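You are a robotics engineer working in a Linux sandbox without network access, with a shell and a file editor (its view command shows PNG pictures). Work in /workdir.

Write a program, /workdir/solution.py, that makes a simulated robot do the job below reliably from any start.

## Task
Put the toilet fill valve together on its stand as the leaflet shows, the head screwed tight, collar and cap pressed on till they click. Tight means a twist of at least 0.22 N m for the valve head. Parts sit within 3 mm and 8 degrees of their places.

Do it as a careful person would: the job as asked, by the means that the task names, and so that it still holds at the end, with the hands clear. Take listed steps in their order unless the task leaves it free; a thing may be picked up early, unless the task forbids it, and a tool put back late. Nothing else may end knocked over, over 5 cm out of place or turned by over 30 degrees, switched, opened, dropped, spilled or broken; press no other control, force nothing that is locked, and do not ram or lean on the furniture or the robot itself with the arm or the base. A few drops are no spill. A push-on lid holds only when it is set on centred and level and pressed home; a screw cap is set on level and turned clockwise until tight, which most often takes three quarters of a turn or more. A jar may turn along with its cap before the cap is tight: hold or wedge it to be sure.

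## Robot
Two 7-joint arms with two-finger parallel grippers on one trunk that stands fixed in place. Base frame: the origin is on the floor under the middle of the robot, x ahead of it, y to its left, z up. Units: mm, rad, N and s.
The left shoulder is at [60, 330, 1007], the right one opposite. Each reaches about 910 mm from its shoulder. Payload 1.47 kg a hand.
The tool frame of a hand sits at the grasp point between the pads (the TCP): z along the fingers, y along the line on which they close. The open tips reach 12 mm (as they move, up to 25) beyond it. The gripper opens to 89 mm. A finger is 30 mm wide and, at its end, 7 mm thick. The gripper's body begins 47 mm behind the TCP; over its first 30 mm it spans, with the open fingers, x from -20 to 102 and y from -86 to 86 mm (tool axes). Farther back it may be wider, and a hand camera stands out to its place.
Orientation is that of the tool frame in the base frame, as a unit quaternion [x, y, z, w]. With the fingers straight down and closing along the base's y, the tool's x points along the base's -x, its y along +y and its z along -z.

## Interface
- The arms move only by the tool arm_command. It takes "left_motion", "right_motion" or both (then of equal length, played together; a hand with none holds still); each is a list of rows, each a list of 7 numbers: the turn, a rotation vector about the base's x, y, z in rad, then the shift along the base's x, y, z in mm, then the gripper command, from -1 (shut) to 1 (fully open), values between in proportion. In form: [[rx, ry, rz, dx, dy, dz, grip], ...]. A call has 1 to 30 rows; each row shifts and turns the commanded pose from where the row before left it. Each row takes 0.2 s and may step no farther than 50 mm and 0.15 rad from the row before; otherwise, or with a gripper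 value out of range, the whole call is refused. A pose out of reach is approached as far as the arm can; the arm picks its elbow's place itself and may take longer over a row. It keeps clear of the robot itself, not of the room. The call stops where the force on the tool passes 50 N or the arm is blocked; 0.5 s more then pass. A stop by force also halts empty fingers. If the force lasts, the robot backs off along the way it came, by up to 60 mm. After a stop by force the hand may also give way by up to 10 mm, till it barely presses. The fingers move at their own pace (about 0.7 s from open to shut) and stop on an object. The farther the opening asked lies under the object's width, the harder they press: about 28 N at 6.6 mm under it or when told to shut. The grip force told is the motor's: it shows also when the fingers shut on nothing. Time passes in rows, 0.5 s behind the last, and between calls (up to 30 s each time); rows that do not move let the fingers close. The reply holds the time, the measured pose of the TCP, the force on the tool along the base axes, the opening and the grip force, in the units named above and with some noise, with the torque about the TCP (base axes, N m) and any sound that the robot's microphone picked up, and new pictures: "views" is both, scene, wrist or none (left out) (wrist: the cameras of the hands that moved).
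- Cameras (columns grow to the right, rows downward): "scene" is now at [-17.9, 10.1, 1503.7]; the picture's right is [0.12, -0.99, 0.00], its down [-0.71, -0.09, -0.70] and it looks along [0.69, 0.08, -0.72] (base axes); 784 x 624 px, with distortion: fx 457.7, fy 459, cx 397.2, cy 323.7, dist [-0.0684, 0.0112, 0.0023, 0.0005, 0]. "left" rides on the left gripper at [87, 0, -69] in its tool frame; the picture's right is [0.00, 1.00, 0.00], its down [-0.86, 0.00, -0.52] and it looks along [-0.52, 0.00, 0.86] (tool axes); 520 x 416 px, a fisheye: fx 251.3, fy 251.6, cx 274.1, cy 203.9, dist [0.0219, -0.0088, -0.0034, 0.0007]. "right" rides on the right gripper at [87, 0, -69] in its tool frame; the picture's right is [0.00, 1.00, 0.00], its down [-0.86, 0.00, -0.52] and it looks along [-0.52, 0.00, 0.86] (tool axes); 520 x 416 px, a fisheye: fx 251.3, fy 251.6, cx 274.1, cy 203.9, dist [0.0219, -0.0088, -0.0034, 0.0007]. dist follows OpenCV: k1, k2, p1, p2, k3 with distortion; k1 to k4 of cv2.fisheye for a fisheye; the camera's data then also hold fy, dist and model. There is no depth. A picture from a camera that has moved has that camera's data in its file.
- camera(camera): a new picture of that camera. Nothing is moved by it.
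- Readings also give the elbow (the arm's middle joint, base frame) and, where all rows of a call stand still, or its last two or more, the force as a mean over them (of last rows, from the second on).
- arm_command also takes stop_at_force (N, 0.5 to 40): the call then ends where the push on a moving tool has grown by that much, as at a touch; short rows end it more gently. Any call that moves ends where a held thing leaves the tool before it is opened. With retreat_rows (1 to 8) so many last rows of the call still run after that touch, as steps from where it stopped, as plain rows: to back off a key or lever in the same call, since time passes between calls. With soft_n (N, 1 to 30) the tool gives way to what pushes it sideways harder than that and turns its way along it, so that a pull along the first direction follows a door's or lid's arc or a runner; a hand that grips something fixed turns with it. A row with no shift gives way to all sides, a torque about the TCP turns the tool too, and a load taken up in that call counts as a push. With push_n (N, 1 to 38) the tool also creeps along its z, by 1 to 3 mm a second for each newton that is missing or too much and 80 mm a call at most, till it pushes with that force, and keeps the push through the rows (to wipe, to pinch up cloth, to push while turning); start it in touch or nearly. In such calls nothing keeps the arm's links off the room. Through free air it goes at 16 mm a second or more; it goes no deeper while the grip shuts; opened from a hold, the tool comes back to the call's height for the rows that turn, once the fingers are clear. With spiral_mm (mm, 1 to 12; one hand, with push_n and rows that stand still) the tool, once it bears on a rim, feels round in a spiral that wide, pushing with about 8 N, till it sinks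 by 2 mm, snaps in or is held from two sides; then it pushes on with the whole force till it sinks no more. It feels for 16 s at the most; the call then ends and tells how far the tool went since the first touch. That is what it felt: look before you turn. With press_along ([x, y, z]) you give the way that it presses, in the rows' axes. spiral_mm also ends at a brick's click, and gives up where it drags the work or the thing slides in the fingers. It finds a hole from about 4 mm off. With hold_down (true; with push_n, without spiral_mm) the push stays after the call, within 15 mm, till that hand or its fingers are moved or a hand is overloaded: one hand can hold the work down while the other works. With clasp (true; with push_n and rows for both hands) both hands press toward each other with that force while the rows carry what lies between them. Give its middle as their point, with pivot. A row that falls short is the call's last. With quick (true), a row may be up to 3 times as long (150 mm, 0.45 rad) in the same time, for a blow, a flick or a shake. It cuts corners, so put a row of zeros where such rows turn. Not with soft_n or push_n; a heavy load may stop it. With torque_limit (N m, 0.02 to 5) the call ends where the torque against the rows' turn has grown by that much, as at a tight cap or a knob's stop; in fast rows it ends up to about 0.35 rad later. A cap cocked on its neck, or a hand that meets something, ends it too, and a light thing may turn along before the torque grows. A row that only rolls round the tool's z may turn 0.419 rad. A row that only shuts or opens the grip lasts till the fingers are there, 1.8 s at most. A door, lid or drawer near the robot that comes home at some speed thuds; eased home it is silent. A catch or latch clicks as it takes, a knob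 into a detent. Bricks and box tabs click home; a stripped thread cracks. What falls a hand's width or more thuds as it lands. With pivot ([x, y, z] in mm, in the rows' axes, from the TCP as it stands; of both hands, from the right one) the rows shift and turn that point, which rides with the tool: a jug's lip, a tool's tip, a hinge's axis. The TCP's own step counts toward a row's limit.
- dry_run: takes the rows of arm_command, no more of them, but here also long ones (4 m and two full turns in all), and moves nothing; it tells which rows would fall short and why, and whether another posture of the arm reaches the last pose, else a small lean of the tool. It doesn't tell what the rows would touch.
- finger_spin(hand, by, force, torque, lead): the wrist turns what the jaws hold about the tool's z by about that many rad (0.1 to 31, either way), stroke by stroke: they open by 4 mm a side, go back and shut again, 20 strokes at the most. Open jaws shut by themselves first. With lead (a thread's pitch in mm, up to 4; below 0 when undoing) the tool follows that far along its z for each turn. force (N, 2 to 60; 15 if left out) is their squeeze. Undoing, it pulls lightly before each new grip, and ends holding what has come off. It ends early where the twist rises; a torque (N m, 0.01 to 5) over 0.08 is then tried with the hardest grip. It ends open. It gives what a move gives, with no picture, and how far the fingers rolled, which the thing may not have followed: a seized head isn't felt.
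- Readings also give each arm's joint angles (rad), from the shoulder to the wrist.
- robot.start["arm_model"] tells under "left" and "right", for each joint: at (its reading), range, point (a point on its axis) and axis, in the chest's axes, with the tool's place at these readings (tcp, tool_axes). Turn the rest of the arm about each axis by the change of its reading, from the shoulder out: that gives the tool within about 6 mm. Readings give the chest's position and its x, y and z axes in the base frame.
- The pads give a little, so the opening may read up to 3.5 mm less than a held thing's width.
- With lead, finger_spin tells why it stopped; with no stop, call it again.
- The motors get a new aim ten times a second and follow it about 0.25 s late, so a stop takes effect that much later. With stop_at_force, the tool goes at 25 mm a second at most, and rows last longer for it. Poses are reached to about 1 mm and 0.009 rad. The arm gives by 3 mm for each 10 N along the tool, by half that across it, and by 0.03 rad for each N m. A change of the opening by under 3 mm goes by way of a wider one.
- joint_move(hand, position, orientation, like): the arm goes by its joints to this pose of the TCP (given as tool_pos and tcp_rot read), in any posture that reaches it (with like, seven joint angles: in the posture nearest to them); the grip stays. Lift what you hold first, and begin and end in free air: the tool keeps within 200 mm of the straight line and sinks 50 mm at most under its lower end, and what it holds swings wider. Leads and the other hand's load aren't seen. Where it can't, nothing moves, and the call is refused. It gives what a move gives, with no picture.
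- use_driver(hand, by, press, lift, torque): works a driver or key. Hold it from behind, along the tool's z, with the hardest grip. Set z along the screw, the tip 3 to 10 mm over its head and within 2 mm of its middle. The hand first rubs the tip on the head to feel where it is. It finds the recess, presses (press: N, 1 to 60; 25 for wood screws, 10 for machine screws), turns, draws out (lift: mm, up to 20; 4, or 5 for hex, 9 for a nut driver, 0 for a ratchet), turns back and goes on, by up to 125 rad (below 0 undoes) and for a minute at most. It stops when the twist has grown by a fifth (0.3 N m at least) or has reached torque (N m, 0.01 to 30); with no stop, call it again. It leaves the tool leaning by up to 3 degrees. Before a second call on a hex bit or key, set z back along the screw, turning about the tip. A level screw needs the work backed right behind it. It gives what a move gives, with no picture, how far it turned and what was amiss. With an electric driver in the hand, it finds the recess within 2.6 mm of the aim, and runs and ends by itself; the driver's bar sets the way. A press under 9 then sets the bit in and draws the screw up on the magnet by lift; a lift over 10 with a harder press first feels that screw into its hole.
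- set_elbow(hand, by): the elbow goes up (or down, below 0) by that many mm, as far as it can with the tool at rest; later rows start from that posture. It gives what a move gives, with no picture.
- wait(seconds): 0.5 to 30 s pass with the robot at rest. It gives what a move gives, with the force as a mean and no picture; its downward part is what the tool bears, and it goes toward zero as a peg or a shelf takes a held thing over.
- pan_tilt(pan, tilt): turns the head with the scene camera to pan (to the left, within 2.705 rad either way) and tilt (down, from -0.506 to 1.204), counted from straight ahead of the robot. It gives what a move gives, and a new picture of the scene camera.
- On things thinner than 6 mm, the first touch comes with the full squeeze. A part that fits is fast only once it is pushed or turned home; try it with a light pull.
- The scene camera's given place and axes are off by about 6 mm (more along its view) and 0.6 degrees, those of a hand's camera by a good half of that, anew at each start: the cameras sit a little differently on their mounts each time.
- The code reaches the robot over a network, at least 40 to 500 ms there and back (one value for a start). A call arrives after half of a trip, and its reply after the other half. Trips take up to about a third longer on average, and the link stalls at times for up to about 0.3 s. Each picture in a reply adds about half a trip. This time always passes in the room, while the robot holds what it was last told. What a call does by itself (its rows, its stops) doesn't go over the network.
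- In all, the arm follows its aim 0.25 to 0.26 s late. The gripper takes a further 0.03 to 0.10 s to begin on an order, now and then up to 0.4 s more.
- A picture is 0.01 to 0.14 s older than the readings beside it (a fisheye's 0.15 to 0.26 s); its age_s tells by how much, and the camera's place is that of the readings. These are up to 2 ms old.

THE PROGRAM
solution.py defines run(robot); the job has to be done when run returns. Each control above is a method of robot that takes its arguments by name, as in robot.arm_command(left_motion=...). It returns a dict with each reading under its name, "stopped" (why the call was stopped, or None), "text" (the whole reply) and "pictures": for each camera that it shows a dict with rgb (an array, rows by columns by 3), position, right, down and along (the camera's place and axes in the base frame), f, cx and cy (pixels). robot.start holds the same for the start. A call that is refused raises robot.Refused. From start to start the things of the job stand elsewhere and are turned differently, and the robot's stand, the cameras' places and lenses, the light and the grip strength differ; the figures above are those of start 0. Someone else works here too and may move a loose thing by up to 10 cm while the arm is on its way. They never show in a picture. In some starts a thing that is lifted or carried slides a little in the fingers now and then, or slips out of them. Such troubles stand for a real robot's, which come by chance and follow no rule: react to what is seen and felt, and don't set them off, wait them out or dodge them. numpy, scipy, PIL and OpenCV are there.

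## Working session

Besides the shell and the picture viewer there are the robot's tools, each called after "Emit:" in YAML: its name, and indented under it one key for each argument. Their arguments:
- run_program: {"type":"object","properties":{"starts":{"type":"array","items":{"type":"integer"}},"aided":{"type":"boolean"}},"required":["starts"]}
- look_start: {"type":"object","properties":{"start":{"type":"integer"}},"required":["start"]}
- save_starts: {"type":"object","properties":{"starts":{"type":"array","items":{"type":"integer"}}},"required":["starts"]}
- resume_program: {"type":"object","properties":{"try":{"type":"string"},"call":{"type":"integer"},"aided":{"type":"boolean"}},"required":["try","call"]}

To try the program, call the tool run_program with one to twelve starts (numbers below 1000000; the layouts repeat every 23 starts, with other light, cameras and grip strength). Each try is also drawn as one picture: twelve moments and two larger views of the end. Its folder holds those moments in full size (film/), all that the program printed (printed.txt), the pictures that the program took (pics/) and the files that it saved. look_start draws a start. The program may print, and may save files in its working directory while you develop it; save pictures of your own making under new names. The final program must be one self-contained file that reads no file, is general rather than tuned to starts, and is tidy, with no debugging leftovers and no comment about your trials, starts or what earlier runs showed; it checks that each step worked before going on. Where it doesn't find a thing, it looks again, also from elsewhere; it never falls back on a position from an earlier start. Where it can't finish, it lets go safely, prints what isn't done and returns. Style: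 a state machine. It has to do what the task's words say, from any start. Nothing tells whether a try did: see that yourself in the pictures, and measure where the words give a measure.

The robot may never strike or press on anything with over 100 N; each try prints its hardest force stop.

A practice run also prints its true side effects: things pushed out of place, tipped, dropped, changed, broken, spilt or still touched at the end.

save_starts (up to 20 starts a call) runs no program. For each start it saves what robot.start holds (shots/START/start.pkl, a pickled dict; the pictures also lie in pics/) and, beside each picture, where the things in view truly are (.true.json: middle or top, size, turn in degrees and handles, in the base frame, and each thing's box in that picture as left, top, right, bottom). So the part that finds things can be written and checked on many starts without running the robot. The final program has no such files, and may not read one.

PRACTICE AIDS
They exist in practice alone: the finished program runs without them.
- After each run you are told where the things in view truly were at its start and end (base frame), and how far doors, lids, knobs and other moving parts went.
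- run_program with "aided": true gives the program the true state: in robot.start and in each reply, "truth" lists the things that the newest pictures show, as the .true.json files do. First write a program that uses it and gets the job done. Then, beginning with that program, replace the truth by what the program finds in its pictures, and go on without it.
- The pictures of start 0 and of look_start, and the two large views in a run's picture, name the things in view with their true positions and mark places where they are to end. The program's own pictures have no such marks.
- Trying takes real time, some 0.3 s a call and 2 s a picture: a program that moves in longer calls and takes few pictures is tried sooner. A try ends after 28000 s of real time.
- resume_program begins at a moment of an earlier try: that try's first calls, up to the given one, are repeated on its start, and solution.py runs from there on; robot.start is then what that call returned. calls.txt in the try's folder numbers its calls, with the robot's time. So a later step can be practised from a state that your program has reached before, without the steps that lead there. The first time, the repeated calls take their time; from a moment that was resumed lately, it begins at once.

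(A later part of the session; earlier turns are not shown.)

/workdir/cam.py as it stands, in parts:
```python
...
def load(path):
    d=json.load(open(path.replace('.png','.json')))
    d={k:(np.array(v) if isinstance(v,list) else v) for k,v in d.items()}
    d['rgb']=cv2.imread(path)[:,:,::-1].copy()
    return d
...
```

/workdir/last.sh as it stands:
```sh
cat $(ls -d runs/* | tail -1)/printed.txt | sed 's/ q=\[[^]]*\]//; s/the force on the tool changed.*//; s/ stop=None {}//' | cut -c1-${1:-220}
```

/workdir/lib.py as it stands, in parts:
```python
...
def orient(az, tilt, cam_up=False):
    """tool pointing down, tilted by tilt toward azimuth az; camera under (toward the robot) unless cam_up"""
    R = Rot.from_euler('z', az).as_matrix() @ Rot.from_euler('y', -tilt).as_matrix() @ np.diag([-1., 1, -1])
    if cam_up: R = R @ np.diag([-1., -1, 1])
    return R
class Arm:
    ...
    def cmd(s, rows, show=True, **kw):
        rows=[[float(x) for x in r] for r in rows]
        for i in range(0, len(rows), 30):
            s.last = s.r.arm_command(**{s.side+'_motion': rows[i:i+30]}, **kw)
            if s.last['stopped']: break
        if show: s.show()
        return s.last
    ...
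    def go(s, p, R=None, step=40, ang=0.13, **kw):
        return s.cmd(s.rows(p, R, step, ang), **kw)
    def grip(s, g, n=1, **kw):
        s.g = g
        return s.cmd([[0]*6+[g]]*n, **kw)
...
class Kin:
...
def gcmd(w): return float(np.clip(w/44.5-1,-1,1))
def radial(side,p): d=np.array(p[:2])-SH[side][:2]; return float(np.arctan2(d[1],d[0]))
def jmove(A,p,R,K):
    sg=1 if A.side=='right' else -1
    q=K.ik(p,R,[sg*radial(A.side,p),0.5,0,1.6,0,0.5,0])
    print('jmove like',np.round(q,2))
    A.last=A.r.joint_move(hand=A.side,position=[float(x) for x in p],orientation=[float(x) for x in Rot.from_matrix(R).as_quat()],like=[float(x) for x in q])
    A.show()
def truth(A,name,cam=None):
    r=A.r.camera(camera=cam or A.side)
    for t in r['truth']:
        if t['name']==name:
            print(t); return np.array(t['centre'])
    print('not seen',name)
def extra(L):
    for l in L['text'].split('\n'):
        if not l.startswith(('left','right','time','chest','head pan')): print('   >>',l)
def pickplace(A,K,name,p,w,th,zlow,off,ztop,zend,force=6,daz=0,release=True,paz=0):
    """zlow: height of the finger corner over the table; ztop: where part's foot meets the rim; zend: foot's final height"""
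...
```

Emit:
resume_program:
  try: "runs/007_start2"
  call: 96
  aided: true

```text
start 2: the program ran to its end; ended at 166 s after 11 calls; force stops 0; side effects: fv head is still touched; picture: runs/008_start2/film.png
truly, at the start (base frame, mm): valve stand middle [702.0, 113.0, 822.0], turned -1.0 degrees; cone washer middle [706.0, 323.0, 747.0], turned -12.0 degrees; float cup middle [582.0, 18.0, 765.0], turned 82.0 degrees; inlet filter middle [559.0, 99.0, 755.0], turned -14.0 degrees; valve seal middle [701.0, -86.0, 749.0], turned -101.0 degrees; lock collar middle [618.0, 297.0, 748.0], turned -138.0 degrees; valve head middle [616.0, -201.0, 757.0], turned -174.0 degrees; valve cap middle [856.0, -80.0, 754.0], turned 126.0 degrees; filter holder middle [595.0, -65.0, 748.0], turned -90.0 degrees
truly, at the end (base frame, mm): valve stand middle [702.0, 104.0, 823.0], turned -6.0 degrees; cone washer middle [702.0, 105.0, 767.0], turned -36.0 degrees; float cup middle [702.0, 105.0, 816.0], turned 76.0 degrees; valve seal middle [701.0, -86.0, 749.0], turned -101.0 degrees; lock collar middle [702.0, 104.0, 783.0], turned -158.0 degrees; valve head middle [702.0, 104.0, 915.0], turned 177.0 degrees; valve cap middle [856.0, -80.0, 754.0], turned 126.0 degrees; filter holder middle [595.0, -65.0, 748.0], turned -90.0 degrees; leaflet middle [884.0, 321.0, 873.0], turned -93.0 degrees
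t=141.1 right p=[696.1, 113.4, 939.1] q=[0.838, 0.26, 0.459, -0.141] F=[0.6, -1.2, -0.7] T=[0.01, 0.02, -0.02] w=45.9 gf=28.0 j=[0.62, 0.707, 0.026, 1.646, 0.199, -0.216, -0.19] stop=None {}
t=142.1 right p=[697.4, 111.4, 939.5] q=[0.837, 0.261, 0.46, -0.142] F=[0.3, 0.0, -0.6] T=[-0.03, 0.0, 0.0] w=45.9 gf=27.7 j=[0.602, 0.705, 0.042, 1.649, 0.19, -0.22, -0.194] stop=None {}
[('valve stand', [701.0, 113.0, 822.0], -1.0, 0), ('valve head', [702.0, 114.0, 925.0], -154.0, 0)]
t=144.5 right p=[696.5, 110.2, 928.8] q=[0.837, 0.262, 0.46, -0.142] F=[-0.9, 0.2, 0.6] T=[-0.01, -0.04, 0.05] w=45.9 gf=28.0 j=[0.597, 0.723, 0.049, 1.656, 0.185, -0.244, -0.194] stop=stopped in row 7 (right hand): the force on the tool changed by as much as was asked; the commanded pose now lies on the row's line, as far along as the tool got {}
   >> stopped in row 7 (right hand): the force on the tool changed by as much as was asked; the commanded pose now lies on the row's line, as far along as the tool got
[('valve stand', [701.0, 113.0, 822.0], -1.0, 0), ('valve head', [701.0, 113.0, 915.0], -154.0, 0)]
t=162.1 right p=[694.8, 104.7, 929.2] q=[0.835, 0.249, 0.469, -0.144] F=[2.6, 6.4, 6.4] T=[0.2, -0.09, -0.01] w=45.9 gf=27.8 j=[0.597, 0.716, 0.049, 1.684, 0.195, -0.288, -0.183] stop=None {}
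   >> the right tool went since the first touch: [-1.6, -5.3, 0.4]
[('valve stand', [700.0, 109.0, 823.0], 0.0, 1), ('valve head', [700.0, 108.0, 916.0], -155.0, 1)]
t=164.3 right p=[696.5, 101.8, 928.7] q=[0.863, 0.147, 0.477, -0.083] F=[4.2, 3.1, 5.0] T=[-0.01, 0.05, 0.02] w=45.9 gf=28.1 j=[1.126, 0.831, -0.557, 1.62, 0.578, -0.161, -0.023] stop=None {}
[('valve stand', [702.0, 104.0, 823.0], -6.0, 0), ('valve head', [702.0, 104.0, 915.0], -170.0, 0)]
t=166.1 right p=[696.1, 103.2, 928.9] q=[0.874, 0.042, 0.484, -0.027] F=[5.7, 3.0, 6.3] T=[-0.12, -0.06, 0.03] w=45.9 gf=27.3 j=[1.442, 1.121, -1.052, 1.536, 0.721, 0.12, 0.358] stop=None {}
[('valve stand', [702.0, 104.0, 823.0], -6.0, 0), ('valve head', [702.0, 104.0, 915.0], 177.0, 0)]
```

```bash
cd /workdir; tail -3 runs/007_start2/calls.txt; head -3 runs/007_start2/calls.txt;  bash last.sh 400
```

```text
94 138.4 s camera
95 139.6 s arm_command
96 141.8 s arm_command
1 3.7 s joint_move
2 6.7 s joint_move
3 6.9 s camera
t=141.1 right p=[696.1, 113.4, 939.1] F=[0.6, -1.2, -0.7] T=[0.01, 0.02, -0.02] w=45.9 gf=28.0 j=[0.62, 0.707, 0.026, 1.646, 0.199, -0.216, -0.19]
t=142.1 right p=[697.4, 111.4, 939.5] F=[0.3, 0.0, -0.6] T=[-0.03, 0.0, 0.0] w=45.9 gf=27.7 j=[0.602, 0.705, 0.042, 1.649, 0.19, -0.22, -0.194]
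[('valve stand', [701.0, 113.0, 822.0], -1.0, 0), ('valve head', [702.0, 114.0, 925.0], -154.0, 0)]
t=144.5 right p=[696.5, 110.2, 928.8] F=[-0.9, 0.2, 0.6] T=[-0.01, -0.04, 0.05] w=45.9 gf=28.0 j=[0.597, 0.723, 0.049, 1.656, 0.185, -0.244, -0.194] stop=stopped in row 7 (right hand): 
   >> stopped in row 7 (right hand): 
[('valve stand', [701.0, 113.0, 822.0], -1.0, 0), ('valve head', [701.0, 113.0, 915.0], -154.0, 0)]
t=162.1 right p=[694.8, 104.7, 929.2] F=[2.6, 6.4, 6.4] T=[0.2, -0.09, -0.01] w=45.9 gf=27.8 j=[0.597, 0.716, 0.049, 1.684, 0.195, -0.288, -0.183]
   >> the right tool went since the first touch: [-1.6, -5.3, 0.4]
[('valve stand', [700.0, 109.0, 823.0], 0.0, 1), ('valve head', [700.0, 108.0, 916.0], -155.0, 1)]
t=164.3 right p=[696.5, 101.8, 928.7] F=[4.2, 3.1, 5.0] T=[-0.01, 0.05, 0.02] w=45.9 gf=28.1 j=[1.126, 0.831, -0.557, 1.62, 0.578, -0.161, -0.023]
[('valve stand', [702.0, 104.0, 823.0], -6.0, 0), ('valve head', [702.0, 104.0, 915.0], -170.0, 0)]
t=166.1 right p=[696.1, 103.2, 928.9] F=[5.7, 3.0, 6.3] T=[-0.12, -0.06, 0.03] w=45.9 gf=27.3 j=[1.442, 1.121, -1.052, 1.536, 0.721, 0.12, 0.358]
[('valve stand', [702.0, 104.0, 823.0], -6.0, 0), ('valve head', [702.0, 104.0, 915.0], 177.0, 0)]
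```

```bash
cd /workdir; cat > solution.py <<'EOF'
import sys; sys.path.insert(0,'/workdir')
from lib import *
def run(robot):
    st=pickle.load(open('/workdir/shots/2/start.pkl','rb'))
    A=Arm(robot,'right'); K=Kin(st,'right'); A.g=-1
    L=Arm(robot,'left'); KL=Kin(st,'left')
    def hd():
        r=robot.camera(camera='left')
        print([(t['name'],t['centre'],t['yaw'],t['tilt']) for t in r['truth'] if t['name'] in('valve head','valve stand')])
    A.grip(gcmd(65))
    A.go(A.p+[-50,-35,30]); 
    jmove(A,[480,-250,1020],orient(0.2,0.3,True),K)
    az=radial('left',[701,113])
    L.g=gcmd(66); L.grip(L.g)
    jmove(L,[701-70*np.cos(az),113-70*np.sin(az),990],orient(az+1.5,0,True),KL)
    R=orient(az+1.5,0,True)
    L.go([701-20*np.cos(az),113-20*np.sin(az),962],R); hd()
    L.go([701,113,960],R)
    for k in range(5):
        L.go([701,113,924],R); L.go([701,113,924],R); hd()
        L.grip(-1)
        for i in range(6):
            L.cmd([[0,0,-0.125,0,0,0,-1]]*4,torque_limit=0.3)
            if L.last['stopped']: extra(L.last); hd(); return
            if 'heard' in L.last['text']: extra(L.last)
        hd()
        L.grip(gcmd(60))
        L.cmd([[0,0,0.3,0,0,0,L.g]]*10)
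EOF
```

```text
(no output)
```

Emit:
resume_program:
  try: "runs/008_start2"
  call: 100
  aided: true

```text
start 2: the program ran to its end; ended at 246 s after 73 calls; force stops 0; side effects: none; picture: runs/009_start2/film.png
truly, at the start (base frame, mm): valve stand middle [702.0, 113.0, 822.0], turned -1.0 degrees; cone washer middle [706.0, 323.0, 747.0], turned -12.0 degrees; float cup middle [582.0, 18.0, 765.0], turned 82.0 degrees; inlet filter middle [559.0, 99.0, 755.0], turned -14.0 degrees; valve seal middle [701.0, -86.0, 749.0], turned -101.0 degrees; lock collar middle [618.0, 297.0, 748.0], turned -138.0 degrees; valve head middle [616.0, -201.0, 757.0], turned -174.0 degrees; valve cap middle [856.0, -80.0, 754.0], turned 126.0 degrees; filter holder middle [595.0, -65.0, 748.0], turned -90.0 degrees
truly, at the end (base frame, mm): valve stand middle [701.0, 116.0, 822.0], turned -51.0 degrees; cone washer middle [701.0, 117.0, 767.0], turned -81.0 degrees; float cup middle [701.0, 117.0, 816.0], turned 31.0 degrees; valve seal middle [701.0, -86.0, 749.0], turned -101.0 degrees; lock collar middle [701.0, 116.0, 783.0], turned 157.0 degrees; valve head middle [701.0, 116.0, 910.0], turned 67.0 degrees; valve cap middle [856.0, -80.0, 754.0], turned 126.0 degrees; filter holder middle [595.0, -65.0, 748.0], turned -90.0 degrees; leaflet middle [884.0, 321.0, 873.0], turned -93.0 degrees
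4, 0.963, -0.293, 1.375, -1.374] stop=None {}
t=227.8 left p=[701.8, 112.8, 924.8] q=[0.83, 0.557, 0.0, 0.0] F=[-0.2, -0.4, 0.3] T=[0.03, 0.0, -0.02] w=60.4 gf=0.0 j=[0.384, 0.824, -0.112, 0.963, 0.084, 1.358, 1.471] stop=None {}
t=228.7 left p=[700.9, 114.2, 925.4] q=[0.834, 0.552, 0.001, 0.0] F=[-0.1, 0.0, 0.1] T=[0.01, -0.03, -0.03] w=60.4 gf=0.1 j=[0.384, 0.813, -0.11, 0.977, 0.08, 1.353, 1.459] stop=None {}
t=229.6 left p=[700.9, 112.0, 922.7] q=[0.834, 0.552, 0.001, -0.001] F=[0.0, 0.1, 0.5] T=[0.0, -0.04, 0.01] w=60.4 gf=0.1 j=[0.386, 0.82, -0.11, 0.974, 0.08, 1.351, 1.463] stop=None {}
[('valve stand', [700.0, 109.0, 822.0], -42.0, 0), ('valve head', [700.0, 109.0, 911.0], -121.0, 0)]
t=231.5 left p=[701.7, 112.1, 923.4] q=[0.834, 0.551, 0.001, 0.0] F=[0.2, 0.3, 1.7] T=[0.04, 0.04, -0.02] w=46.1 gf=27.7 j=[0.386, 0.822, -0.11, 0.969, 0.08, 1.353, 1.461] stop=None {}
t=233.0 left p=[701.2, 111.0, 923.2] q=[0.945, 0.328, -0.001, 0.002] F=[2.4, -2.5, -0.5] T=[0.03, -0.11, 0.04] w=46.1 gf=27.7 j=[0.34, 0.822, -0.024, 0.965, 0.023, 1.354, 0.988] stop=None {}
t=234.5 left p=[700.7, 110.1, 923.2] q=[0.996, 0.086, 0.001, 0.002] F=[3.2, -3.7, -0.1] T=[0.01, 0.03, 0.06] w=46.1 gf=27.9 j=[0.3, 0.817, 0.056, 0.976, -0.04, 1.347, 0.52] stop=None {}
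t=236.1 left p=[700.7, 109.3, 923.2] q=[0.986, -0.165, 0.001, 0.001] F=[0.9, -4.2, 1.0] T=[0.08, -0.04, 0.0] w=46.1 gf=27.5 j=[0.258, 0.822, 0.138, 0.97, -0.099, 1.353, 0.044] stop=None {}
t=237.7 left p=[699.1, 109.0, 923.0] q=[0.915, -0.404, 0.0, 0.001] F=[-3.5, -2.6, 1.4] T=[0.02, 0.01, 0.05] w=46.1 gf=27.9 j=[0.218, 0.827, 0.218, 0.972, -0.161, 1.358, -0.431] stop=None {}
t=239.3 left p=[698.7, 111.5, 922.8] q=[0.788, -0.616, 0.0, 0.002] F=[-4.2, -1.9, 2.0] T=[0.01, -0.05, 0.06] w=46.1 gf=28.0 j=[0.171, 0.827, 0.298, 0.984, -0.218, 1.358, -0.904] stop=None {}
t=240.8 left p=[700.0, 113.4, 922.7] q=[-0.612, 0.791, 0.001, -0.001] F=[-6.0, 1.3, 2.4] T=[0.1, -0.02, 0.08] w=46.1 gf=27.5 j=[0.11, 0.853, 0.421, 0.969, -0.318, 1.379, -1.367] stop=None {}
[('valve stand', [701.0, 116.0, 823.0], -51.0, 0), ('valve head', [701.0, 116.0, 910.0], 67.0, 0)]
t=243.0 left p=[699.9, 113.5, 922.6] q=[-0.611, 0.792, 0.0, -0.001] F=[-0.5, 0.1, 0.4] T=[0.02, 0.0, -0.01] w=59.3 gf=0.0 j=[0.106, 0.85, 0.422, 0.976, -0.316, 1.375, -1.368] stop=None {}
t=245.7 left p=[700.9, 112.2, 922.6] q=[0.833, 0.554, -0.001, 0.001] F=[0.2, 0.3, -0.3] T=[0.0, 0.01, -0.01] w=59.3 gf=0.0 j=[0.372, 0.82, -0.086, 0.974, 0.066, 1.351, 1.473] stop=None {}
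```

```bash
cd /workdir; bash last.sh 300 | sed 's/j=\[.*, \(.*\)\]/j7=\1/'
```

```text
t=145.6 right p=[697.4, 110.3, 928.7] F=[0.2, -0.8, 0.2] T=[0.02, 0.0, 0.0] w=65.1 gf=0.1 j7=-0.194
t=146.7 right p=[647.1, 76.6, 961.4] F=[-0.1, -0.3, -1.3] T=[0.02, -0.02, -0.01] w=65.1 gf=0.0 j7=-0.19
jmove like [ 0.19 -0.39  0.    2.37  0.01  0.86 -0.02]
t=149.8 right p=[481.2, -249.3, 1020.4] F=[0.8, -0.2, 0.3] T=[0.01, 0.03, 0.01] w=65.1 gf=0.0 j7=-0.014
t=151.0 left p=[449.9, 399.7, 1050.1] F=[0.4, 0.0, -0.7] T=[0.0, 0.01, -0.01] w=65.4 gf=0.1 j7=-0.239
jmove like [ 0.33  0.47  0.    1.34 -0.    1.33  1.5 ]
t=154.0 left p=[634.8, 134.8, 989.2] F=[0.2, 0.3, -1.1] T=[0.02, 0.02, -0.02] w=65.4 gf=0.0 j7=1.501
t=155.1 left p=[679.2, 120.5, 965.6] F=[-0.3, -1.0, 0.2] T=[0.03, 0.03, -0.01] w=65.4 gf=0.1 j7=1.494
[('valve stand', [701.0, 113.0, 822.0], -1.0, 0), ('valve head', [701.0, 113.0, 915.0], -154.0, 0)]
t=157.1 left p=[700.5, 114.4, 957.7] F=[0.6, 0.4, 0.8] T=[0.0, -0.03, -0.03] w=65.4 gf=0.1 j7=1.496
t=158.2 left p=[701.8, 114.0, 922.3] F=[0.5, 0.0, -0.3] T=[0.0, 0.01, -0.04] w=65.4 gf=0.0 j7=1.504
t=159.8 left p=[701.0, 111.5, 924.9] F=[0.6, 0.1, 0.2] T=[-0.01, -0.02, -0.04] w=65.4 gf=0.0 j7=1.499
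[('valve stand', [701.0, 113.0, 822.0], -1.0, 0), ('valve head', [701.0, 113.0, 915.0], -154.0, 0)]
t=161.9 left p=[700.5, 111.7, 925.1] F=[-3.8, 0.5, 0.7] T=[-0.04, -0.05, 0.01] w=46.3 gf=27.8 j7=1.499
t=163.4 left p=[702.9, 113.0, 925.2] F=[-1.9, 4.3, -0.2] T=[-0.01, 0.0, 0.06] w=46.3 gf=28.0 j7=1.026
t=164.9 left p=[704.6, 113.8, 925.1] F=[0.4, 4.2, -0.8] T=[-0.17, -0.01, 0.03] w=46.3 gf=28.1 j7=0.55
t=166.4 left p=[705.3, 114.7, 924.8] F=[1.9, 3.4, -0.8] T=[-0.09, 0.0, 0.04] w=46.3 gf=27.7 j7=0.07
t=167.9 left p=[704.4, 113.2, 924.6] F=[1.8, 1.2, 0.8] T=[-0.11, 0.02, 0.03] w=46.3 gf=27.6 j7=-0.405
t=169.4 left p=[705.0, 113.1, 924.2] F=[1.9, 3.2, -0.3] T=[0.01, -0.01, 0.06] w=46.3 gf=27.2 j7=-0.885
t=170.9 left p=[704.9, 110.9, 924.0] F=[3.0, 1.3, 0.5] T=[-0.02, 0.02, 0.06] w=46.3 gf=28.2 j7=-1.358
[('valve stand', [705.0, 109.0, 822.0], -13.0, 0), ('valve head', [705.0, 109.0, 914.0], 34.0, 0)]
t=172.3 left p=[704.1, 109.8, 925.3] F=[0.5, -0.3, -0.1] T=[-0.02, -0.01, 0.02] w=59.9 gf=0.0 j7=-1.365
t=175.1 left p=[703.0, 111.3, 925.7] F=[0.4, 0.3, -0.2] T=[0.0, 0.01, 0.0] w=59.9 gf=0.1 j7=1.501
t=176.0 left p=[701.8, 113.3, 924.0] F=[0.1, 0.6, 0.4] T=[-0.01, 0.02, 0.0] w=59.9 gf=0.0 j7=1.496
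t=176.8 left p=[700.3, 112.0, 924.3] F=[0.0, -0.4, -0.2] T=[0.03, 0.02, -0.02] w=59.9 gf=0.1 j7=1.497
[('valve stand', [705.0, 109.0, 822.0], -13.0, 0), ('valve head', [705.0, 109.0, 914.0], 34.0, 0)]
t=178.9 left p=[701.2, 111.4, 926.2] F=[4.2, -2.0, 0.8] T=[0.0, -0.03, 0.01] w=45.5 gf=28.1 j7=1.501
t=180.4 left p=[701.2, 109.8, 925.6] F=[2.4, -3.5, 1.2] T=[0.06, 0.11, -0.01] w=45.5 gf=28.2 j7=1.031
t=181.9 left p=[701.4, 109.5, 925.4] F=[-2.0, -2.1, 3.9] T=[0.01, 0.08, 0.03] w=45.5 gf=27.7 j7=0.555
t=183.4 left p=[701.4, 109.6, 925.4] F=[-1.6, -3.4, 3.4] T=[0.2, -0.17, -0.02] w=45.5 gf=27.6 j7=0.077
t=185.0 left p=[700.9, 109.4, 925.2] F=[2.0, -3.1, 0.4] T=[0.09, -0.2, 0.04] w=45.5 gf=27.8 j7=-0.394
t=186.5 left p=[700.5, 109.0, 924.9] F=[-2.0, -3.4, 1.7] T=[0.03, -0.02, 0.01] w=45.5 gf=27.8 j7=-0.871
t=188.0 left p=[700.3, 109.1, 924.8] F=[-4.2, -0.9, 2.3] T=[0.04, -0.02, 0.02] w=45.5 gf=28.1 j7=-1.351
[('valve stand', [700.0, 110.0, 823.0], -15.0, 0), ('valve head', [700.0, 110.0, 913.0], -138.0, 0)]
t=189.9 left p=[700.2, 109.0, 924.7] F=[0.3, -0.6, -0.8] T=[0.0, 0.03, -0.01] w=59.5 gf=0.0 j7=-1.353
t=192.6 left p=[701.1, 112.0, 923.1] F=[0.5, -0.1, 0.6] T=[-0.01, 0.0, 0.0] w=59.5 gf=0.1 j7=1.487
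t=193.5 left p=[700.7, 113.6, 924.2] F=[0.0, 0.3, -0.6] T=[0.02, -0.04, 0.0] w=59.5 gf=0.0 j7=1.48
t=194.4 left p=[700.7, 112.4, 924.8] F=[-0.2, -0.1, -0.2] T=[0.03, 0.03, 0.01] w=59.5 gf=0.2 j7=1.482
[('valve stand', [700.0, 110.0, 822.0], -15.0, 0), ('valve head', [700.0, 110.0, 913.0], -138.0, 0)]
t=196.3 left p=[701.4, 112.4, 925.0] F=[3.3, -1.3, 1.3] T=[0.05, 0.05, -0.03] w=46.3 gf=27.7 j7=1.491
t=197.8 left p=[700.7, 110.3, 924.6] F=[1.5, -3.0, 0.5] T=[0.08, 0.06, 0.01] w=46.3 gf=28.4 j7=1.018
t=199.3 left p=[700.2, 108.9, 924.7] F=[-2.4, -2.9, 1.5] T=[-0.13, -0.08, 0.05] w=46.3 gf=28.0 j7=0.539
t=200.9 left p=[699.4, 109.0, 924.6] F=[-1.4, -4.4, -0.3] T=[-0.02, 0.01, 0.02] w=46.3 gf=27.4 j7=0.066
t=202.4 left p=[700.3, 111.0, 924.4] F=[-1.3, -2.2, -0.4] T=[0.03, 0.06, 0.03] w=46.3 gf=27.3 j7=-0.412
t=204.0 left p=[699.0, 110.6, 924.0] F=[-3.2, -2.4, 0.1] T=[0.04, -0.03, 0.03] w=46.3 gf=27.7 j7=-0.885
t=205.7 left p=[700.5, 113.1, 923.8] F=[-3.9, 1.5, 0.3] T=[0.03, 0.01, 0.06] w=46.3 gf=27.4 j7=-1.365
[('valve stand', [701.0, 116.0, 823.0], -27.0, 0), ('valve head', [701.0, 116.0, 912.0], 50.0, 0)]
t=207.5 left p=[700.4, 113.3, 923.7] F=[0.2, 0.3, -0.5] T=[0.02, 0.02, -0.01] w=60.2 gf=0.0 j7=-1.367
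t=210.2 left p=[701.3, 111.6, 923.8] F=[0.0, -0.9, 0.6] T=[0.0, 0.0, -0.01] w=60.2 gf=0.1 j7=1.485
t=211.3 left p=[700.3, 113.4, 923.8] F=[-0.8, 0.6, -0.1] T=[0.0, -0.02, 0.02] w=60.2 gf=0.0 j7=1.463
t=212.2 left p=[701.3, 112.8, 924.5] F=[-0.5, 0.1, 0.3] T=[-0.01, 0.0, -0.01] w=60.2 gf=0.1 j7=1.473
[('valve stand', [701.0, 116.0, 822.0], -27.0, 0), ('valve head', [701.0, 116.0, 912.0], 50.0, 0)]
t=214.3 left p=[700.1, 113.0, 924.2] F=[-4.5, 1.0, 0.5] T=[-0.02, -0.06, -0.01] w=46.4 gf=28.1 j7=1.471
t=215.9 left p=[700.8, 115.2, 924.0] F=[-0.7, 2.0, -2.3] T=[-0.06, -0.05, 0.05] w=46.4 gf=28.0 j7=1.0
t=217.4 left p=[702.0, 116.0, 924.0] F=[-1.2, 3.7, -0.1] T=[-0.08, -0.03, 0.03] w=46.4 gf=27.4 j7=0.529
t=218.9 left p=[702.9, 114.8, 923.7] F=[3.6, 0.8, -0.8] T=[-0.07, 0.04, 0.11] w=46.4 gf=27.4 j7=0.052
t=220.4 left p=[703.2, 114.9, 923.7] F=[4.0, 2.5, -0.1] T=[-0.03, -0.04, 0.0] w=46.4 gf=27.4 j7=-0.424
t=222.1 left p=[701.6, 112.2, 923.4] F=[1.6, -1.1, 0.3] T=[0.0, 0.02, 0.02] w=46.4 gf=27.9 j7=-0.897
t=223.6 left p=[701.4, 112.4, 923.2] F=[-1.7, -2.9, -0.2] T=[0.01, -0.02, 0.04] w=46.4 gf=28.4 j7=-1.374
[('valve stand', [700.0, 109.0, 823.0], -42.0, 0), ('valve head', [701.0, 109.0, 911.0], -121.0, 0)]
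t=225.1 left p=[701.3, 113.4, 924.3] F=[-1.1, -0.6, 0.1] T=[0.02, -0.01, -0.03] w=60.4 gf=0.1 j7=-1.374
t=227.8 left p=[701.8, 112.8, 924.8] F=[-0.2, -0.4, 0.3] T=[0.03, 0.0, -0.02] w=60.4 gf=0.0 j7=1.471
t=228.7 left p=[700.9, 114.2, 925.4] F=[-0.1, 0.0, 0.1] T=[0.01, -0.03, -0.03] w=60.4 gf=0.1 j7=1.459
t=229.6 left p=[700.9, 112.0, 922.7] F=[0.0, 0.1, 0.5] T=[0.0, -0.04, 0.01] w=60.4 gf=0.1 j7=1.463
[('valve stand', [700.0, 109.0, 822.0], -42.0, 0), ('valve head', [700.0, 109.0, 911.0], -121.0, 0)]
t=231.5 left p=[701.7, 112.1, 923.4] F=[0.2, 0.3, 1.7] T=[0.04, 0.04, -0.02] w=46.1 gf=27.7 j7=1.461
t=233.0 left p=[701.2, 111.0, 923.2] F=[2.4, -2.5, -0.5] T=[0.03, -0.11, 0.04] w=46.1 gf=27.7 j7=0.988
t=234.5 left p=[700.7, 110.1, 923.2] F=[3.2, -3.7, -0.1] T=[0.01, 0.03, 0.06] w=46.1 gf=27.9 j7=0.52
t=236.1 left p=[700.7, 109.3, 923.2] F=[0.9, -4.2, 1.0] T=[0.08, -0.04, 0.0] w=46.1 gf=27.5 j7=0.044
t=237.7 left p=[699.1, 109.0, 923.0] F=[-3.5, -2.6, 1.4] T=[0.02, 0.01, 0.05] w=46.1 gf=27.9 j7=-0.431
t=239.3 left p=[698.7, 111.5, 922.8] F=[-4.2, -1.9, 2.0] T=[0.01, -0.05, 0.06] w=46.1 gf=28.0 j7=-0.904
t=240.8 left p=[700.0, 113.4, 922.7] F=[-6.0, 1.3, 2.4] T=[0.1, -0.02, 0.08] w=46.1 gf=27.5 j7=-1.367
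[('valve stand', [701.0, 116.0, 823.0], -51.0, 0), ('valve head', [701.0, 116.0, 910.0], 67.0, 0)]
t=243.0 left p=[699.9, 113.5, 922.6] F=[-0.5, 0.1, 0.4] T=[0.02, 0.0, -0.01] w=59.3 gf=0.0 j7=-1.368
t=245.7 left p=[700.9, 112.2, 922.6] F=[0.2, 0.3, -0.3] T=[0.0, 0.01, -0.01] w=59.3 gf=0.0 j7=1.473
```

```bash
cd /workdir; tail -1 runs/009_start2/calls.txt; cat > solution.py <<'EOF'
import sys; sys.path.insert(0,'/workdir')
from lib import *
def run(robot):
    L=Arm(robot,'left')
    def hd():
        r=robot.camera(camera='left')
        print([(t['name'],t['centre'],t['yaw'],t['tilt']) for t in r['truth'] if t['name'] in('valve head','valve stand')])
    az=radial('left',[701,113]); R=orient(az+1.5,0,True); L.g=gcmd(60)
    L.cmd([[0,0,0,0,3.5,-4,L.g]])
    for k in range(4):
        L.grip(-1)
        for i in range(6):
            L.cmd([[0,0,-0.125,0,0,0,-1]]*4,torque_limit=0.3,push_n=15)
            if L.last['stopped']: extra(L.last); hd(); return
            if 'heard' in L.last['text']: extra(L.last)
        hd()
        L.grip(gcmd(60))
        L.cmd([[0,0,0.3,0,0,0,L.g]]*10)
EOF
```

```text
173 245.7 s arm_command
```

Emit:
resume_program:
  try: "runs/009_start2"
  call: 173
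  aided: true

```text
start 2: the program ran to its end; ended at 272 s after 18 calls; force stops 0; side effects: fv head is still touched; picture: runs/010_start2/film.png
truly, at the start (base frame, mm): valve stand middle [702.0, 113.0, 822.0], turned -1.0 degrees; cone washer middle [706.0, 323.0, 747.0], turned -12.0 degrees; float cup middle [582.0, 18.0, 765.0], turned 82.0 degrees; inlet filter middle [559.0, 99.0, 755.0], turned -14.0 degrees; valve seal middle [701.0, -86.0, 749.0], turned -101.0 degrees; lock collar middle [618.0, 297.0, 748.0], turned -138.0 degrees; valve head middle [616.0, -201.0, 757.0], turned -174.0 degrees; valve cap middle [856.0, -80.0, 754.0], turned 126.0 degrees; filter holder middle [595.0, -65.0, 748.0], turned -90.0 degrees
truly, at the end (base frame, mm): valve stand middle [705.0, 116.0, 822.0], turned -54.0 degrees; cone washer middle [705.0, 116.0, 767.0], turned -84.0 degrees; float cup middle [705.0, 117.0, 816.0], turned 28.0 degrees; valve seal middle [701.0, -86.0, 749.0], turned -101.0 degrees; lock collar middle [705.0, 116.0, 783.0], turned 153.0 degrees; valve head middle [705.0, 116.0, 909.0], turned 134.0 degrees; valve cap middle [856.0, -80.0, 754.0], turned 126.0 degrees; filter holder middle [595.0, -65.0, 748.0], turned -90.0 degrees; leaflet middle [884.0, 321.0, 873.0], turned -93.0 degrees
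[702.6, 116.9, 918.1] q=[0.917, -0.399, 0.009, 0.002] F=[-4.2, 4.4, 14.9] T=[-0.12, 0.19, 0.03] w=46.4 gf=27.8 j=[0.183, 0.812, 0.244, 1.023, -0.178, 1.311, -0.422] stop=None {}
t=255.9 left p=[702.9, 117.0, 917.8] q=[0.79, -0.614, 0.005, -0.001] F=[-2.3, 3.1, 13.3] T=[-0.08, 0.17, 0.01] w=46.4 gf=28.0 j=[0.145, 0.827, 0.325, 1.009, -0.243, 1.328, -0.895] stop=None {}
t=257.4 left p=[703.2, 117.0, 917.6] q=[-0.612, 0.791, -0.005, 0.004] F=[-3.4, 4.1, 15.2] T=[0.0, 0.12, 0.04] w=46.4 gf=28.1 j=[0.106, 0.841, 0.403, 1.004, -0.307, 1.337, -1.37] stop=None {}
[('valve stand', [703.0, 116.0, 822.0], -52.0, 0), ('valve head', [703.0, 116.0, 909.0], -105.0, 0)]
t=259.3 left p=[703.2, 117.1, 917.6] q=[-0.612, 0.791, -0.004, 0.005] F=[0.1, -0.1, 1.1] T=[0.0, 0.02, 0.01] w=60.1 gf=0.2 j=[0.106, 0.838, 0.401, 1.007, -0.307, 1.335, -1.37] stop=None {}
t=262.0 left p=[701.0, 115.7, 905.2] q=[0.832, 0.555, 0.0, -0.002] F=[0.3, -0.2, -0.6] T=[-0.05, 0.02, -0.02] w=60.1 gf=0.1 j=[0.386, 0.82, -0.115, 1.023, 0.086, 1.306, 1.461] stop=None {}
t=263.8 left p=[702.3, 115.4, 906.3] q=[0.833, 0.553, 0.0, -0.001] F=[3.7, -0.2, -0.5] T=[0.03, 0.1, -0.01] w=45.6 gf=27.7 j=[0.386, 0.826, -0.113, 1.011, 0.084, 1.311, 1.459] stop=None {}
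t=265.4 left p=[701.9, 115.8, 906.0] q=[0.943, 0.331, 0.005, -0.001] F=[-6.1, 2.5, 15.3] T=[0.19, 0.21, 0.07] w=45.9 gf=27.7 j=[0.342, 0.813, -0.031, 1.033, 0.017, 1.29, 0.99] stop=None {}
t=266.9 left p=[701.6, 116.2, 905.7] q=[0.996, 0.09, 0.007, 0.0] F=[-9.5, 4.2, 15.3] T=[0.19, -0.12, 0.01] w=45.3 gf=27.8 j=[0.293, 0.803, 0.052, 1.052, -0.045, 1.274, 0.524] stop=None {}
t=268.7 left p=[702.2, 116.5, 905.8] q=[0.987, -0.162, 0.007, 0.0] F=[-7.2, 4.7, 14.0] T=[-0.11, -0.17, -0.01] w=45.9 gf=27.8 j=[0.243, 0.808, 0.14, 1.049, -0.108, 1.278, 0.045] stop=None {}
t=270.2 left p=[703.5, 117.6, 905.3] q=[0.918, -0.397, 0.011, 0.002] F=[-3.6, 3.7, 13.9] T=[-0.22, 0.05, 0.1] w=45.6 gf=27.6 j=[0.19, 0.812, 0.225, 1.058, -0.166, 1.271, -0.424] stop=None {}
t=271.4 left p=[703.9, 116.9, 904.8] q=[0.884, -0.468, 0.01, 0.0] F=[-3.0, -0.8, 0.7] T=[0.15, -0.12, -0.08] w=45.6 gf=26.9 j=[0.178, 0.817, 0.25, 1.051, -0.187, 1.276, -0.569] stop=stopped in row 3 (left hand): the torque grew by the amount asked; the commanded pose is now the measured one {}
   >> stopped in row 3 (left hand): the torque grew by the amount asked; the commanded pose is now the measured one
[('valve stand', [705.0, 116.0, 822.0], -54.0, 0), ('valve head', [705.0, 116.0, 909.0], 134.0, 0)]
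```

```bash
cd /workdir; bash last.sh 300 | sed 's/j=\[.*, \(.*\)\]/j7=\1/'
```

```text
t=246.6 left p=[701.4, 116.0, 919.4] F=[-0.9, 0.0, -0.1] T=[-0.03, 0.04, -0.01] w=59.5 gf=0.0 j7=1.463
t=248.2 left p=[700.5, 115.7, 919.1] F=[-3.2, 0.3, 1.5] T=[-0.04, -0.06, 0.03] w=46.4 gf=28.1 j7=1.463
t=249.8 left p=[701.3, 115.7, 918.7] F=[-7.6, 3.7, 14.8] T=[0.26, 0.17, 0.04] w=46.4 gf=27.6 j7=0.997
t=251.3 left p=[701.2, 116.0, 918.6] F=[-8.1, 3.3, 14.2] T=[0.15, 0.08, 0.01] w=46.4 gf=28.0 j7=0.525
t=252.9 left p=[702.4, 116.7, 918.3] F=[-5.0, 4.4, 15.5] T=[-0.16, 0.04, 0.01] w=46.4 gf=27.3 j7=0.049
t=254.4 left p=[702.6, 116.9, 918.1] F=[-4.2, 4.4, 14.9] T=[-0.12, 0.19, 0.03] w=46.4 gf=27.8 j7=-0.422
t=255.9 left p=[702.9, 117.0, 917.8] F=[-2.3, 3.1, 13.3] T=[-0.08, 0.17, 0.01] w=46.4 gf=28.0 j7=-0.895
t=257.4 left p=[703.2, 117.0, 917.6] F=[-3.4, 4.1, 15.2] T=[0.0, 0.12, 0.04] w=46.4 gf=28.1 j7=-1.37
[('valve stand', [703.0, 116.0, 822.0], -52.0, 0), ('valve head', [703.0, 116.0, 909.0], -105.0, 0)]
t=259.3 left p=[703.2, 117.1, 917.6] F=[0.1, -0.1, 1.1] T=[0.0, 0.02, 0.01] w=60.1 gf=0.2 j7=-1.37
t=262.0 left p=[701.0, 115.7, 905.2] F=[0.3, -0.2, -0.6] T=[-0.05, 0.02, -0.02] w=60.1 gf=0.1 j7=1.461
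t=263.8 left p=[702.3, 115.4, 906.3] F=[3.7, -0.2, -0.5] T=[0.03, 0.1, -0.01] w=45.6 gf=27.7 j7=1.459
t=265.4 left p=[701.9, 115.8, 906.0] F=[-6.1, 2.5, 15.3] T=[0.19, 0.21, 0.07] w=45.9 gf=27.7 j7=0.99
t=266.9 left p=[701.6, 116.2, 905.7] F=[-9.5, 4.2, 15.3] T=[0.19, -0.12, 0.01] w=45.3 gf=27.8 j7=0.524
t=268.7 left p=[702.2, 116.5, 905.8] F=[-7.2, 4.7, 14.0] T=[-0.11, -0.17, -0.01] w=45.9 gf=27.8 j7=0.045
t=270.2 left p=[703.5, 117.6, 905.3] F=[-3.6, 3.7, 13.9] T=[-0.22, 0.05, 0.1] w=45.6 gf=27.6 j7=-0.424
t=271.4 left p=[703.9, 116.9, 904.8] F=[-3.0, -0.8, 0.7] T=[0.15, -0.12, -0.08] w=45.6 gf=26.9 j7=-0.569 stop=stopped in row 3 (left hand): the torque grew by the amount asked; the commanded pose is now the measured one {}
   >> stopped in row 3 (left hand): the torque grew by the amount asked; the commanded pose is now the measured one
[('valve stand', [705.0, 116.0, 822.0], -54.0, 0), ('valve head', [705.0, 116.0, 909.0], 134.0, 0)]
```

```bash
cd /workdir; tail -1 runs/010_start2/calls.txt; cat > solution.py <<'EOF'
import sys; sys.path.insert(0,'/workdir')
from lib import *
def run(robot):
    L=Arm(robot,'left'); L.g=-1
    def hd():
        r=robot.camera(camera='left')
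        print([(t['name'],t['centre'],t['yaw'],t['tilt']) for t in r['truth'] if t['name'] in('valve head','valve stand')])
    L.cmd([[0,0,0,0,0,0,-1]]*2)
    for i in range(4): L.cmd([[0,0,0,0,0,-1,-1]])
    for i in range(16):
        L.cmd([[0,0,-0.03,0,0,0,-1]]); extra(L.last)
        if i%4==3: hd()
    for i in range(3): L.cmd([[0,0,0,0,0,-1,-1]])
    for i in range(12):
        L.cmd([[0,0,-0.03,0,0,0,-1]]); extra(L.last)
        if i%4==3: hd()
EOF
```

```text
191 271.6 s camera
```

Emit:
resume_program:
  try: "runs/010_start2"
  call: 191
  aided: true

```text
start 2: the program ran to its end; ended at 307 s after 43 calls; force stops 0; side effects: fv head is still touched; picture: runs/011_start2/film.png
truly, at the start (base frame, mm): valve stand middle [702.0, 113.0, 822.0], turned -1.0 degrees; cone washer middle [706.0, 323.0, 747.0], turned -12.0 degrees; float cup middle [582.0, 18.0, 765.0], turned 82.0 degrees; inlet filter middle [559.0, 99.0, 755.0], turned -14.0 degrees; valve seal middle [701.0, -86.0, 749.0], turned -101.0 degrees; lock collar middle [618.0, 297.0, 748.0], turned -138.0 degrees; valve head middle [616.0, -201.0, 757.0], turned -174.0 degrees; valve cap middle [856.0, -80.0, 754.0], turned 126.0 degrees; filter holder middle [595.0, -65.0, 748.0], turned -90.0 degrees
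truly, at the end (base frame, mm): valve stand middle [706.0, 117.0, 822.0], turned -93.0 degrees; cone washer middle [706.0, 117.0, 767.0], turned -123.0 degrees; float cup middle [707.0, 117.0, 816.0], turned -11.0 degrees; valve seal middle [701.0, -86.0, 749.0], turned -101.0 degrees; lock collar middle [706.0, 117.0, 783.0], turned 114.0 degrees; valve head middle [706.0, 117.0, 909.0], turned 90.0 degrees; valve cap middle [856.0, -80.0, 754.0], turned 126.0 degrees; filter holder middle [595.0, -65.0, 748.0], turned -90.0 degrees; leaflet middle [884.0, 321.0, 873.0], turned -93.0 degrees
14, 0.05, 0.45] w=45.1 gf=26.8 j=[0.129, 0.831, 0.333, 1.044, -0.244, 1.283, -1.047] stop=None {}
t=297.0 left p=[705.4, 118.1, 904.6] q=[0.732, -0.681, 0.012, 0.003] F=[-2.7, -0.7, 8.3] T=[0.07, 0.0, 0.33] w=45.1 gf=27.2 j=[0.124, 0.833, 0.34, 1.044, -0.246, 1.283, -1.073] stop=None {}
t=297.9 left p=[705.4, 118.6, 904.4] q=[0.722, -0.691, 0.011, 0.001] F=[-0.8, -0.9, 8.0] T=[0.09, 0.16, 0.29] w=45.1 gf=27.9 j=[0.122, 0.833, 0.344, 1.044, -0.251, 1.283, -1.101] stop=None {}
t=298.8 left p=[705.8, 119.0, 904.3] q=[0.711, -0.703, 0.012, 0.002] F=[-1.1, -0.5, 7.4] T=[-0.15, 0.09, 0.43] w=45.1 gf=27.1 j=[0.119, 0.836, 0.349, 1.04, -0.255, 1.285, -1.133] stop=None {}
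[('valve stand', [706.0, 118.0, 822.0], -82.0, 0), ('valve head', [706.0, 118.0, 909.0], 103.0, 0)]
t=300.0 left p=[706.2, 119.2, 904.3] q=[-0.702, 0.712, -0.012, -0.002] F=[-1.4, 0.9, 8.4] T=[0.03, -0.04, 0.35] w=45.6 gf=27.5 j=[0.117, 0.84, 0.353, 1.033, -0.257, 1.29, -1.159] stop=None {}
t=300.9 left p=[706.3, 119.1, 904.3] q=[-0.692, 0.722, -0.012, -0.001] F=[0.8, 0.3, 9.8] T=[-0.11, 0.17, 0.4] w=45.6 gf=27.8 j=[0.115, 0.84, 0.356, 1.035, -0.262, 1.288, -1.185] stop=None {}
t=301.8 left p=[706.2, 118.8, 904.2] q=[-0.679, 0.734, -0.012, -0.003] F=[0.5, 0.0, 8.1] T=[0.0, -0.02, 0.35] w=45.6 gf=27.9 j=[0.112, 0.843, 0.363, 1.031, -0.262, 1.292, -1.22] stop=None {}
t=302.7 left p=[706.7, 118.7, 904.1] q=[-0.668, 0.744, -0.01, -0.002] F=[-1.0, 0.2, 9.5] T=[0.09, 0.01, 0.44] w=45.6 gf=27.8 j=[0.112, 0.85, 0.368, 1.021, -0.269, 1.299, -1.248] stop=None {}
[('valve stand', [706.0, 117.0, 822.0], -88.0, 0), ('valve head', [706.0, 117.0, 909.0], 96.0, 0)]
t=304.0 left p=[706.1, 118.4, 904.2] q=[-0.657, 0.754, -0.013, -0.003] F=[0.9, -1.6, 9.6] T=[0.07, 0.15, 0.3] w=45.6 gf=28.0 j=[0.106, 0.843, 0.374, 1.035, -0.271, 1.29, -1.276] stop=None {}
t=304.9 left p=[705.8, 118.3, 904.2] q=[-0.647, 0.763, -0.011, -0.001] F=[0.5, -0.2, 10.3] T=[0.07, 0.13, 0.48] w=45.6 gf=27.9 j=[0.106, 0.845, 0.377, 1.033, -0.276, 1.292, -1.3] stop=None {}
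t=305.8 left p=[705.9, 118.4, 904.0] q=[-0.634, 0.773, -0.011, -0.004] F=[-0.7, 0.0, 10.9] T=[0.0, 0.08, 0.41] w=45.6 gf=27.8 j=[0.103, 0.852, 0.384, 1.021, -0.276, 1.3, -1.333] stop=None {}
t=306.7 left p=[706.1, 118.5, 904.0] q=[-0.624, 0.782, -0.01, -0.002] F=[1.3, -0.3, 9.6] T=[-0.09, 0.07, 0.39] w=45.6 gf=27.7 j=[0.103, 0.852, 0.386, 1.023, -0.283, 1.3, -1.356] stop=None {}
[('valve stand', [706.0, 117.0, 822.0], -93.0, 0), ('valve head', [706.0, 117.0, 909.0], 90.0, 0)]
```

```bash
cd /workdir; bash last.sh 300 | sed 's/j=\[.*, \(.*\)\]/j7=\1/'
```

```text
t=272.8 left p=[704.2, 116.9, 904.9] F=[-2.2, -1.9, -0.3] T=[0.03, -0.12, -0.09] w=45.6 gf=27.6 j7=-0.567
t=273.7 left p=[704.2, 116.9, 904.9] F=[0.6, -3.4, 1.9] T=[0.1, 0.02, -0.07] w=45.6 gf=27.3 j7=-0.567
t=274.6 left p=[704.2, 116.9, 904.9] F=[-1.5, -2.8, 1.2] T=[0.25, -0.06, -0.03] w=45.6 gf=27.5 j7=-0.567
t=275.6 left p=[704.2, 116.9, 904.9] F=[-2.9, -3.6, 2.0] T=[0.08, -0.06, 0.01] w=45.6 gf=28.0 j7=-0.567
t=276.5 left p=[704.2, 116.9, 904.9] F=[-3.0, -3.0, 4.8] T=[0.14, -0.07, 0.0] w=45.6 gf=27.5 j7=-0.567
t=277.4 left p=[704.6, 117.8, 904.9] F=[-2.0, -1.6, 2.5] T=[0.12, 0.04, 0.19] w=45.6 gf=27.6 j7=-0.59
t=278.3 left p=[705.0, 118.4, 905.0] F=[-2.1, -0.4, 4.8] T=[-0.03, -0.02, 0.22] w=45.6 gf=27.7 j7=-0.618
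t=279.2 left p=[705.8, 119.2, 904.6] F=[-0.9, -0.6, 5.6] T=[0.05, 0.1, 0.29] w=45.6 gf=27.2 j7=-0.646
t=280.1 left p=[705.9, 119.3, 904.6] F=[-0.9, -0.2, 5.2] T=[0.0, 0.09, 0.36] w=45.1 gf=27.9 j7=-0.668
[('valve stand', [706.0, 118.0, 822.0], -59.0, 0), ('valve head', [706.0, 118.0, 909.0], 129.0, 0)]
t=281.3 left p=[705.4, 119.2, 904.6] F=[1.7, -0.8, 4.3] T=[-0.04, 0.16, 0.26] w=45.1 gf=27.7 j7=-0.705
t=282.2 left p=[705.8, 119.6, 904.6] F=[-0.9, 0.4, 4.8] T=[0.05, -0.15, 0.29] w=45.1 gf=27.9 j7=-0.731
t=283.1 left p=[705.3, 119.1, 904.5] F=[1.2, -0.1, 5.4] T=[-0.17, 0.14, 0.34] w=45.1 gf=27.9 j7=-0.761
t=284.1 left p=[705.5, 119.4, 904.5] F=[3.2, -0.9, 3.1] T=[-0.11, 0.18, 0.22] w=45.1 gf=27.8 j7=-0.791
[('valve stand', [706.0, 118.0, 822.0], -65.0, 0), ('valve head', [706.0, 118.0, 909.0], 122.0, 0)]
t=285.3 left p=[705.7, 119.2, 904.5] F=[-0.5, 1.2, 6.1] T=[-0.05, 0.21, 0.28] w=45.1 gf=27.4 j7=-0.817
t=286.2 left p=[705.3, 119.0, 904.5] F=[0.3, -1.0, 5.4] T=[0.03, 0.05, 0.34] w=45.1 gf=27.4 j7=-0.843
t=287.1 left p=[705.7, 119.0, 904.4] F=[-0.8, -0.7, 7.1] T=[0.06, -0.06, 0.22] w=45.1 gf=27.8 j7=-0.878
t=288.1 left p=[706.3, 119.4, 904.4] F=[-1.7, 0.5, 5.4] T=[-0.09, -0.1, 0.29] w=45.1 gf=27.3 j7=-0.902
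[('valve stand', [706.0, 118.0, 822.0], -70.0, 0), ('valve head', [706.0, 118.0, 909.0], 116.0, 0)]
t=289.3 left p=[706.7, 119.5, 904.7] F=[-0.6, 1.2, 6.8] T=[0.12, 0.02, 0.24] w=45.1 gf=27.5 j7=-0.929
t=290.2 left p=[706.2, 118.8, 904.5] F=[0.4, -0.5, 4.2] T=[0.06, -0.1, 0.25] w=45.1 gf=27.7 j7=-0.963
t=291.1 left p=[705.8, 118.3, 904.5] F=[2.9, 0.1, 4.2] T=[-0.12, 0.38, 0.26] w=45.1 gf=27.5 j7=-0.988
t=292.0 left p=[705.7, 117.6, 904.7] F=[2.0, -0.3, 6.0] T=[-0.01, 0.15, 0.22] w=45.1 gf=27.4 j7=-1.016
[('valve stand', [706.0, 116.0, 822.0], -77.0, 0), ('valve head', [706.0, 116.0, 909.0], 109.0, 0)]
t=293.3 left p=[705.7, 117.6, 904.7] F=[1.7, -0.6, 5.8] T=[0.07, -0.04, 0.3] w=45.1 gf=27.1 j7=-1.018
t=294.3 left p=[705.7, 117.6, 904.7] F=[-1.5, 0.0, 9.2] T=[0.1, -0.03, 0.25] w=45.1 gf=27.5 j7=-1.019
t=295.2 left p=[705.7, 117.6, 904.7] F=[-2.5, -0.6, 8.6] T=[0.07, -0.03, 0.18] w=45.1 gf=27.4 j7=-1.021
t=296.1 left p=[705.4, 117.6, 904.7] F=[1.2, -0.5, 8.2] T=[-0.14, 0.05, 0.45] w=45.1 gf=26.8 j7=-1.047
t=297.0 left p=[705.4, 118.1, 904.6] F=[-2.7, -0.7, 8.3] T=[0.07, 0.0, 0.33] w=45.1 gf=27.2 j7=-1.073
t=297.9 left p=[705.4, 118.6, 904.4] F=[-0.8, -0.9, 8.0] T=[0.09, 0.16, 0.29] w=45.1 gf=27.9 j7=-1.101
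t=298.8 left p=[705.8, 119.0, 904.3] F=[-1.1, -0.5, 7.4] T=[-0.15, 0.09, 0.43] w=45.1 gf=27.1 j7=-1.133
[('valve stand', [706.0, 118.0, 822.0], -82.0, 0), ('valve head', [706.0, 118.0, 909.0], 103.0, 0)]
t=300.0 left p=[706.2, 119.2, 904.3] F=[-1.4, 0.9, 8.4] T=[0.03, -0.04, 0.35] w=45.6 gf=27.5 j7=-1.159
t=300.9 left p=[706.3, 119.1, 904.3] F=[0.8, 0.3, 9.8] T=[-0.11, 0.17, 0.4] w=45.6 gf=27.8 j7=-1.185
t=301.8 left p=[706.2, 118.8, 904.2] F=[0.5, 0.0, 8.1] T=[0.0, -0.02, 0.35] w=45.6 gf=27.9 j7=-1.22
t=302.7 left p=[706.7, 118.7, 904.1] F=[-1.0, 0.2, 9.5] T=[0.09, 0.01, 0.44] w=45.6 gf=27.8 j7=-1.248
[('valve stand', [706.0, 117.0, 822.0], -88.0, 0), ('valve head', [706.0, 117.0, 909.0], 96.0, 0)]
t=304.0 left p=[706.1, 118.4, 904.2] F=[0.9, -1.6, 9.6] T=[0.07, 0.15, 0.3] w=45.6 gf=28.0 j7=-1.276
t=304.9 left p=[705.8, 118.3, 904.2] F=[0.5, -0.2, 10.3] T=[0.07, 0.13, 0.48] w=45.6 gf=27.9 j7=-1.3
t=305.8 left p=[705.9, 118.4, 904.0] F=[-0.7, 0.0, 10.9] T=[0.0, 0.08, 0.41] w=45.6 gf=27.8 j7=-1.333
t=306.7 left p=[706.1, 118.5, 904.0] F=[1.3, -0.3, 9.6] T=[-0.09, 0.07, 0.39] w=45.6 gf=27.7 j7=-1.356
[('valve stand', [706.0, 117.0, 822.0], -93.0, 0), ('valve head', [706.0, 117.0, 909.0], 90.0, 0)]
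```

```bash
cd /workdir; cat > solution.py <<'EOF'
import sys; sys.path.insert(0,'/workdir')
from lib import *
def run(robot):
    st=pickle.load(open('/workdir/shots/2/start.pkl','rb'))
    A=Arm(robot,'right'); K=Kin(st,'right')
    L=Arm(robot,'left'); KL=Kin(st,'left')
    L.grip(gcmd(66))
    L.cmd([[0,0,0,-2,1,10,L.g]]*5,views='wrist')
    L.cmd([[0,0,0,-20,8,5,L.g]]*3,views='wrist')
    jmove(L,[450,400,1050],orient(0,0.3,True),KL)
    pickplace(A,K,'valve seal',np.array([701,-86,749.]),11,0.8,7.5,9,926,918)
    pickplace(A,K,'valve cap',np.array([856,-80,754.]),46,0.9,8,5,937,905,force=8,release=False)
    for i in range(8):
        A.cmd([[0,0,0,0,0,-1.5,-1]]); extra(A.last)
        if 'heard' in A.last['text']: break
    print(truth(A,'valve cap'))
EOF
```

```text
(no output)
```

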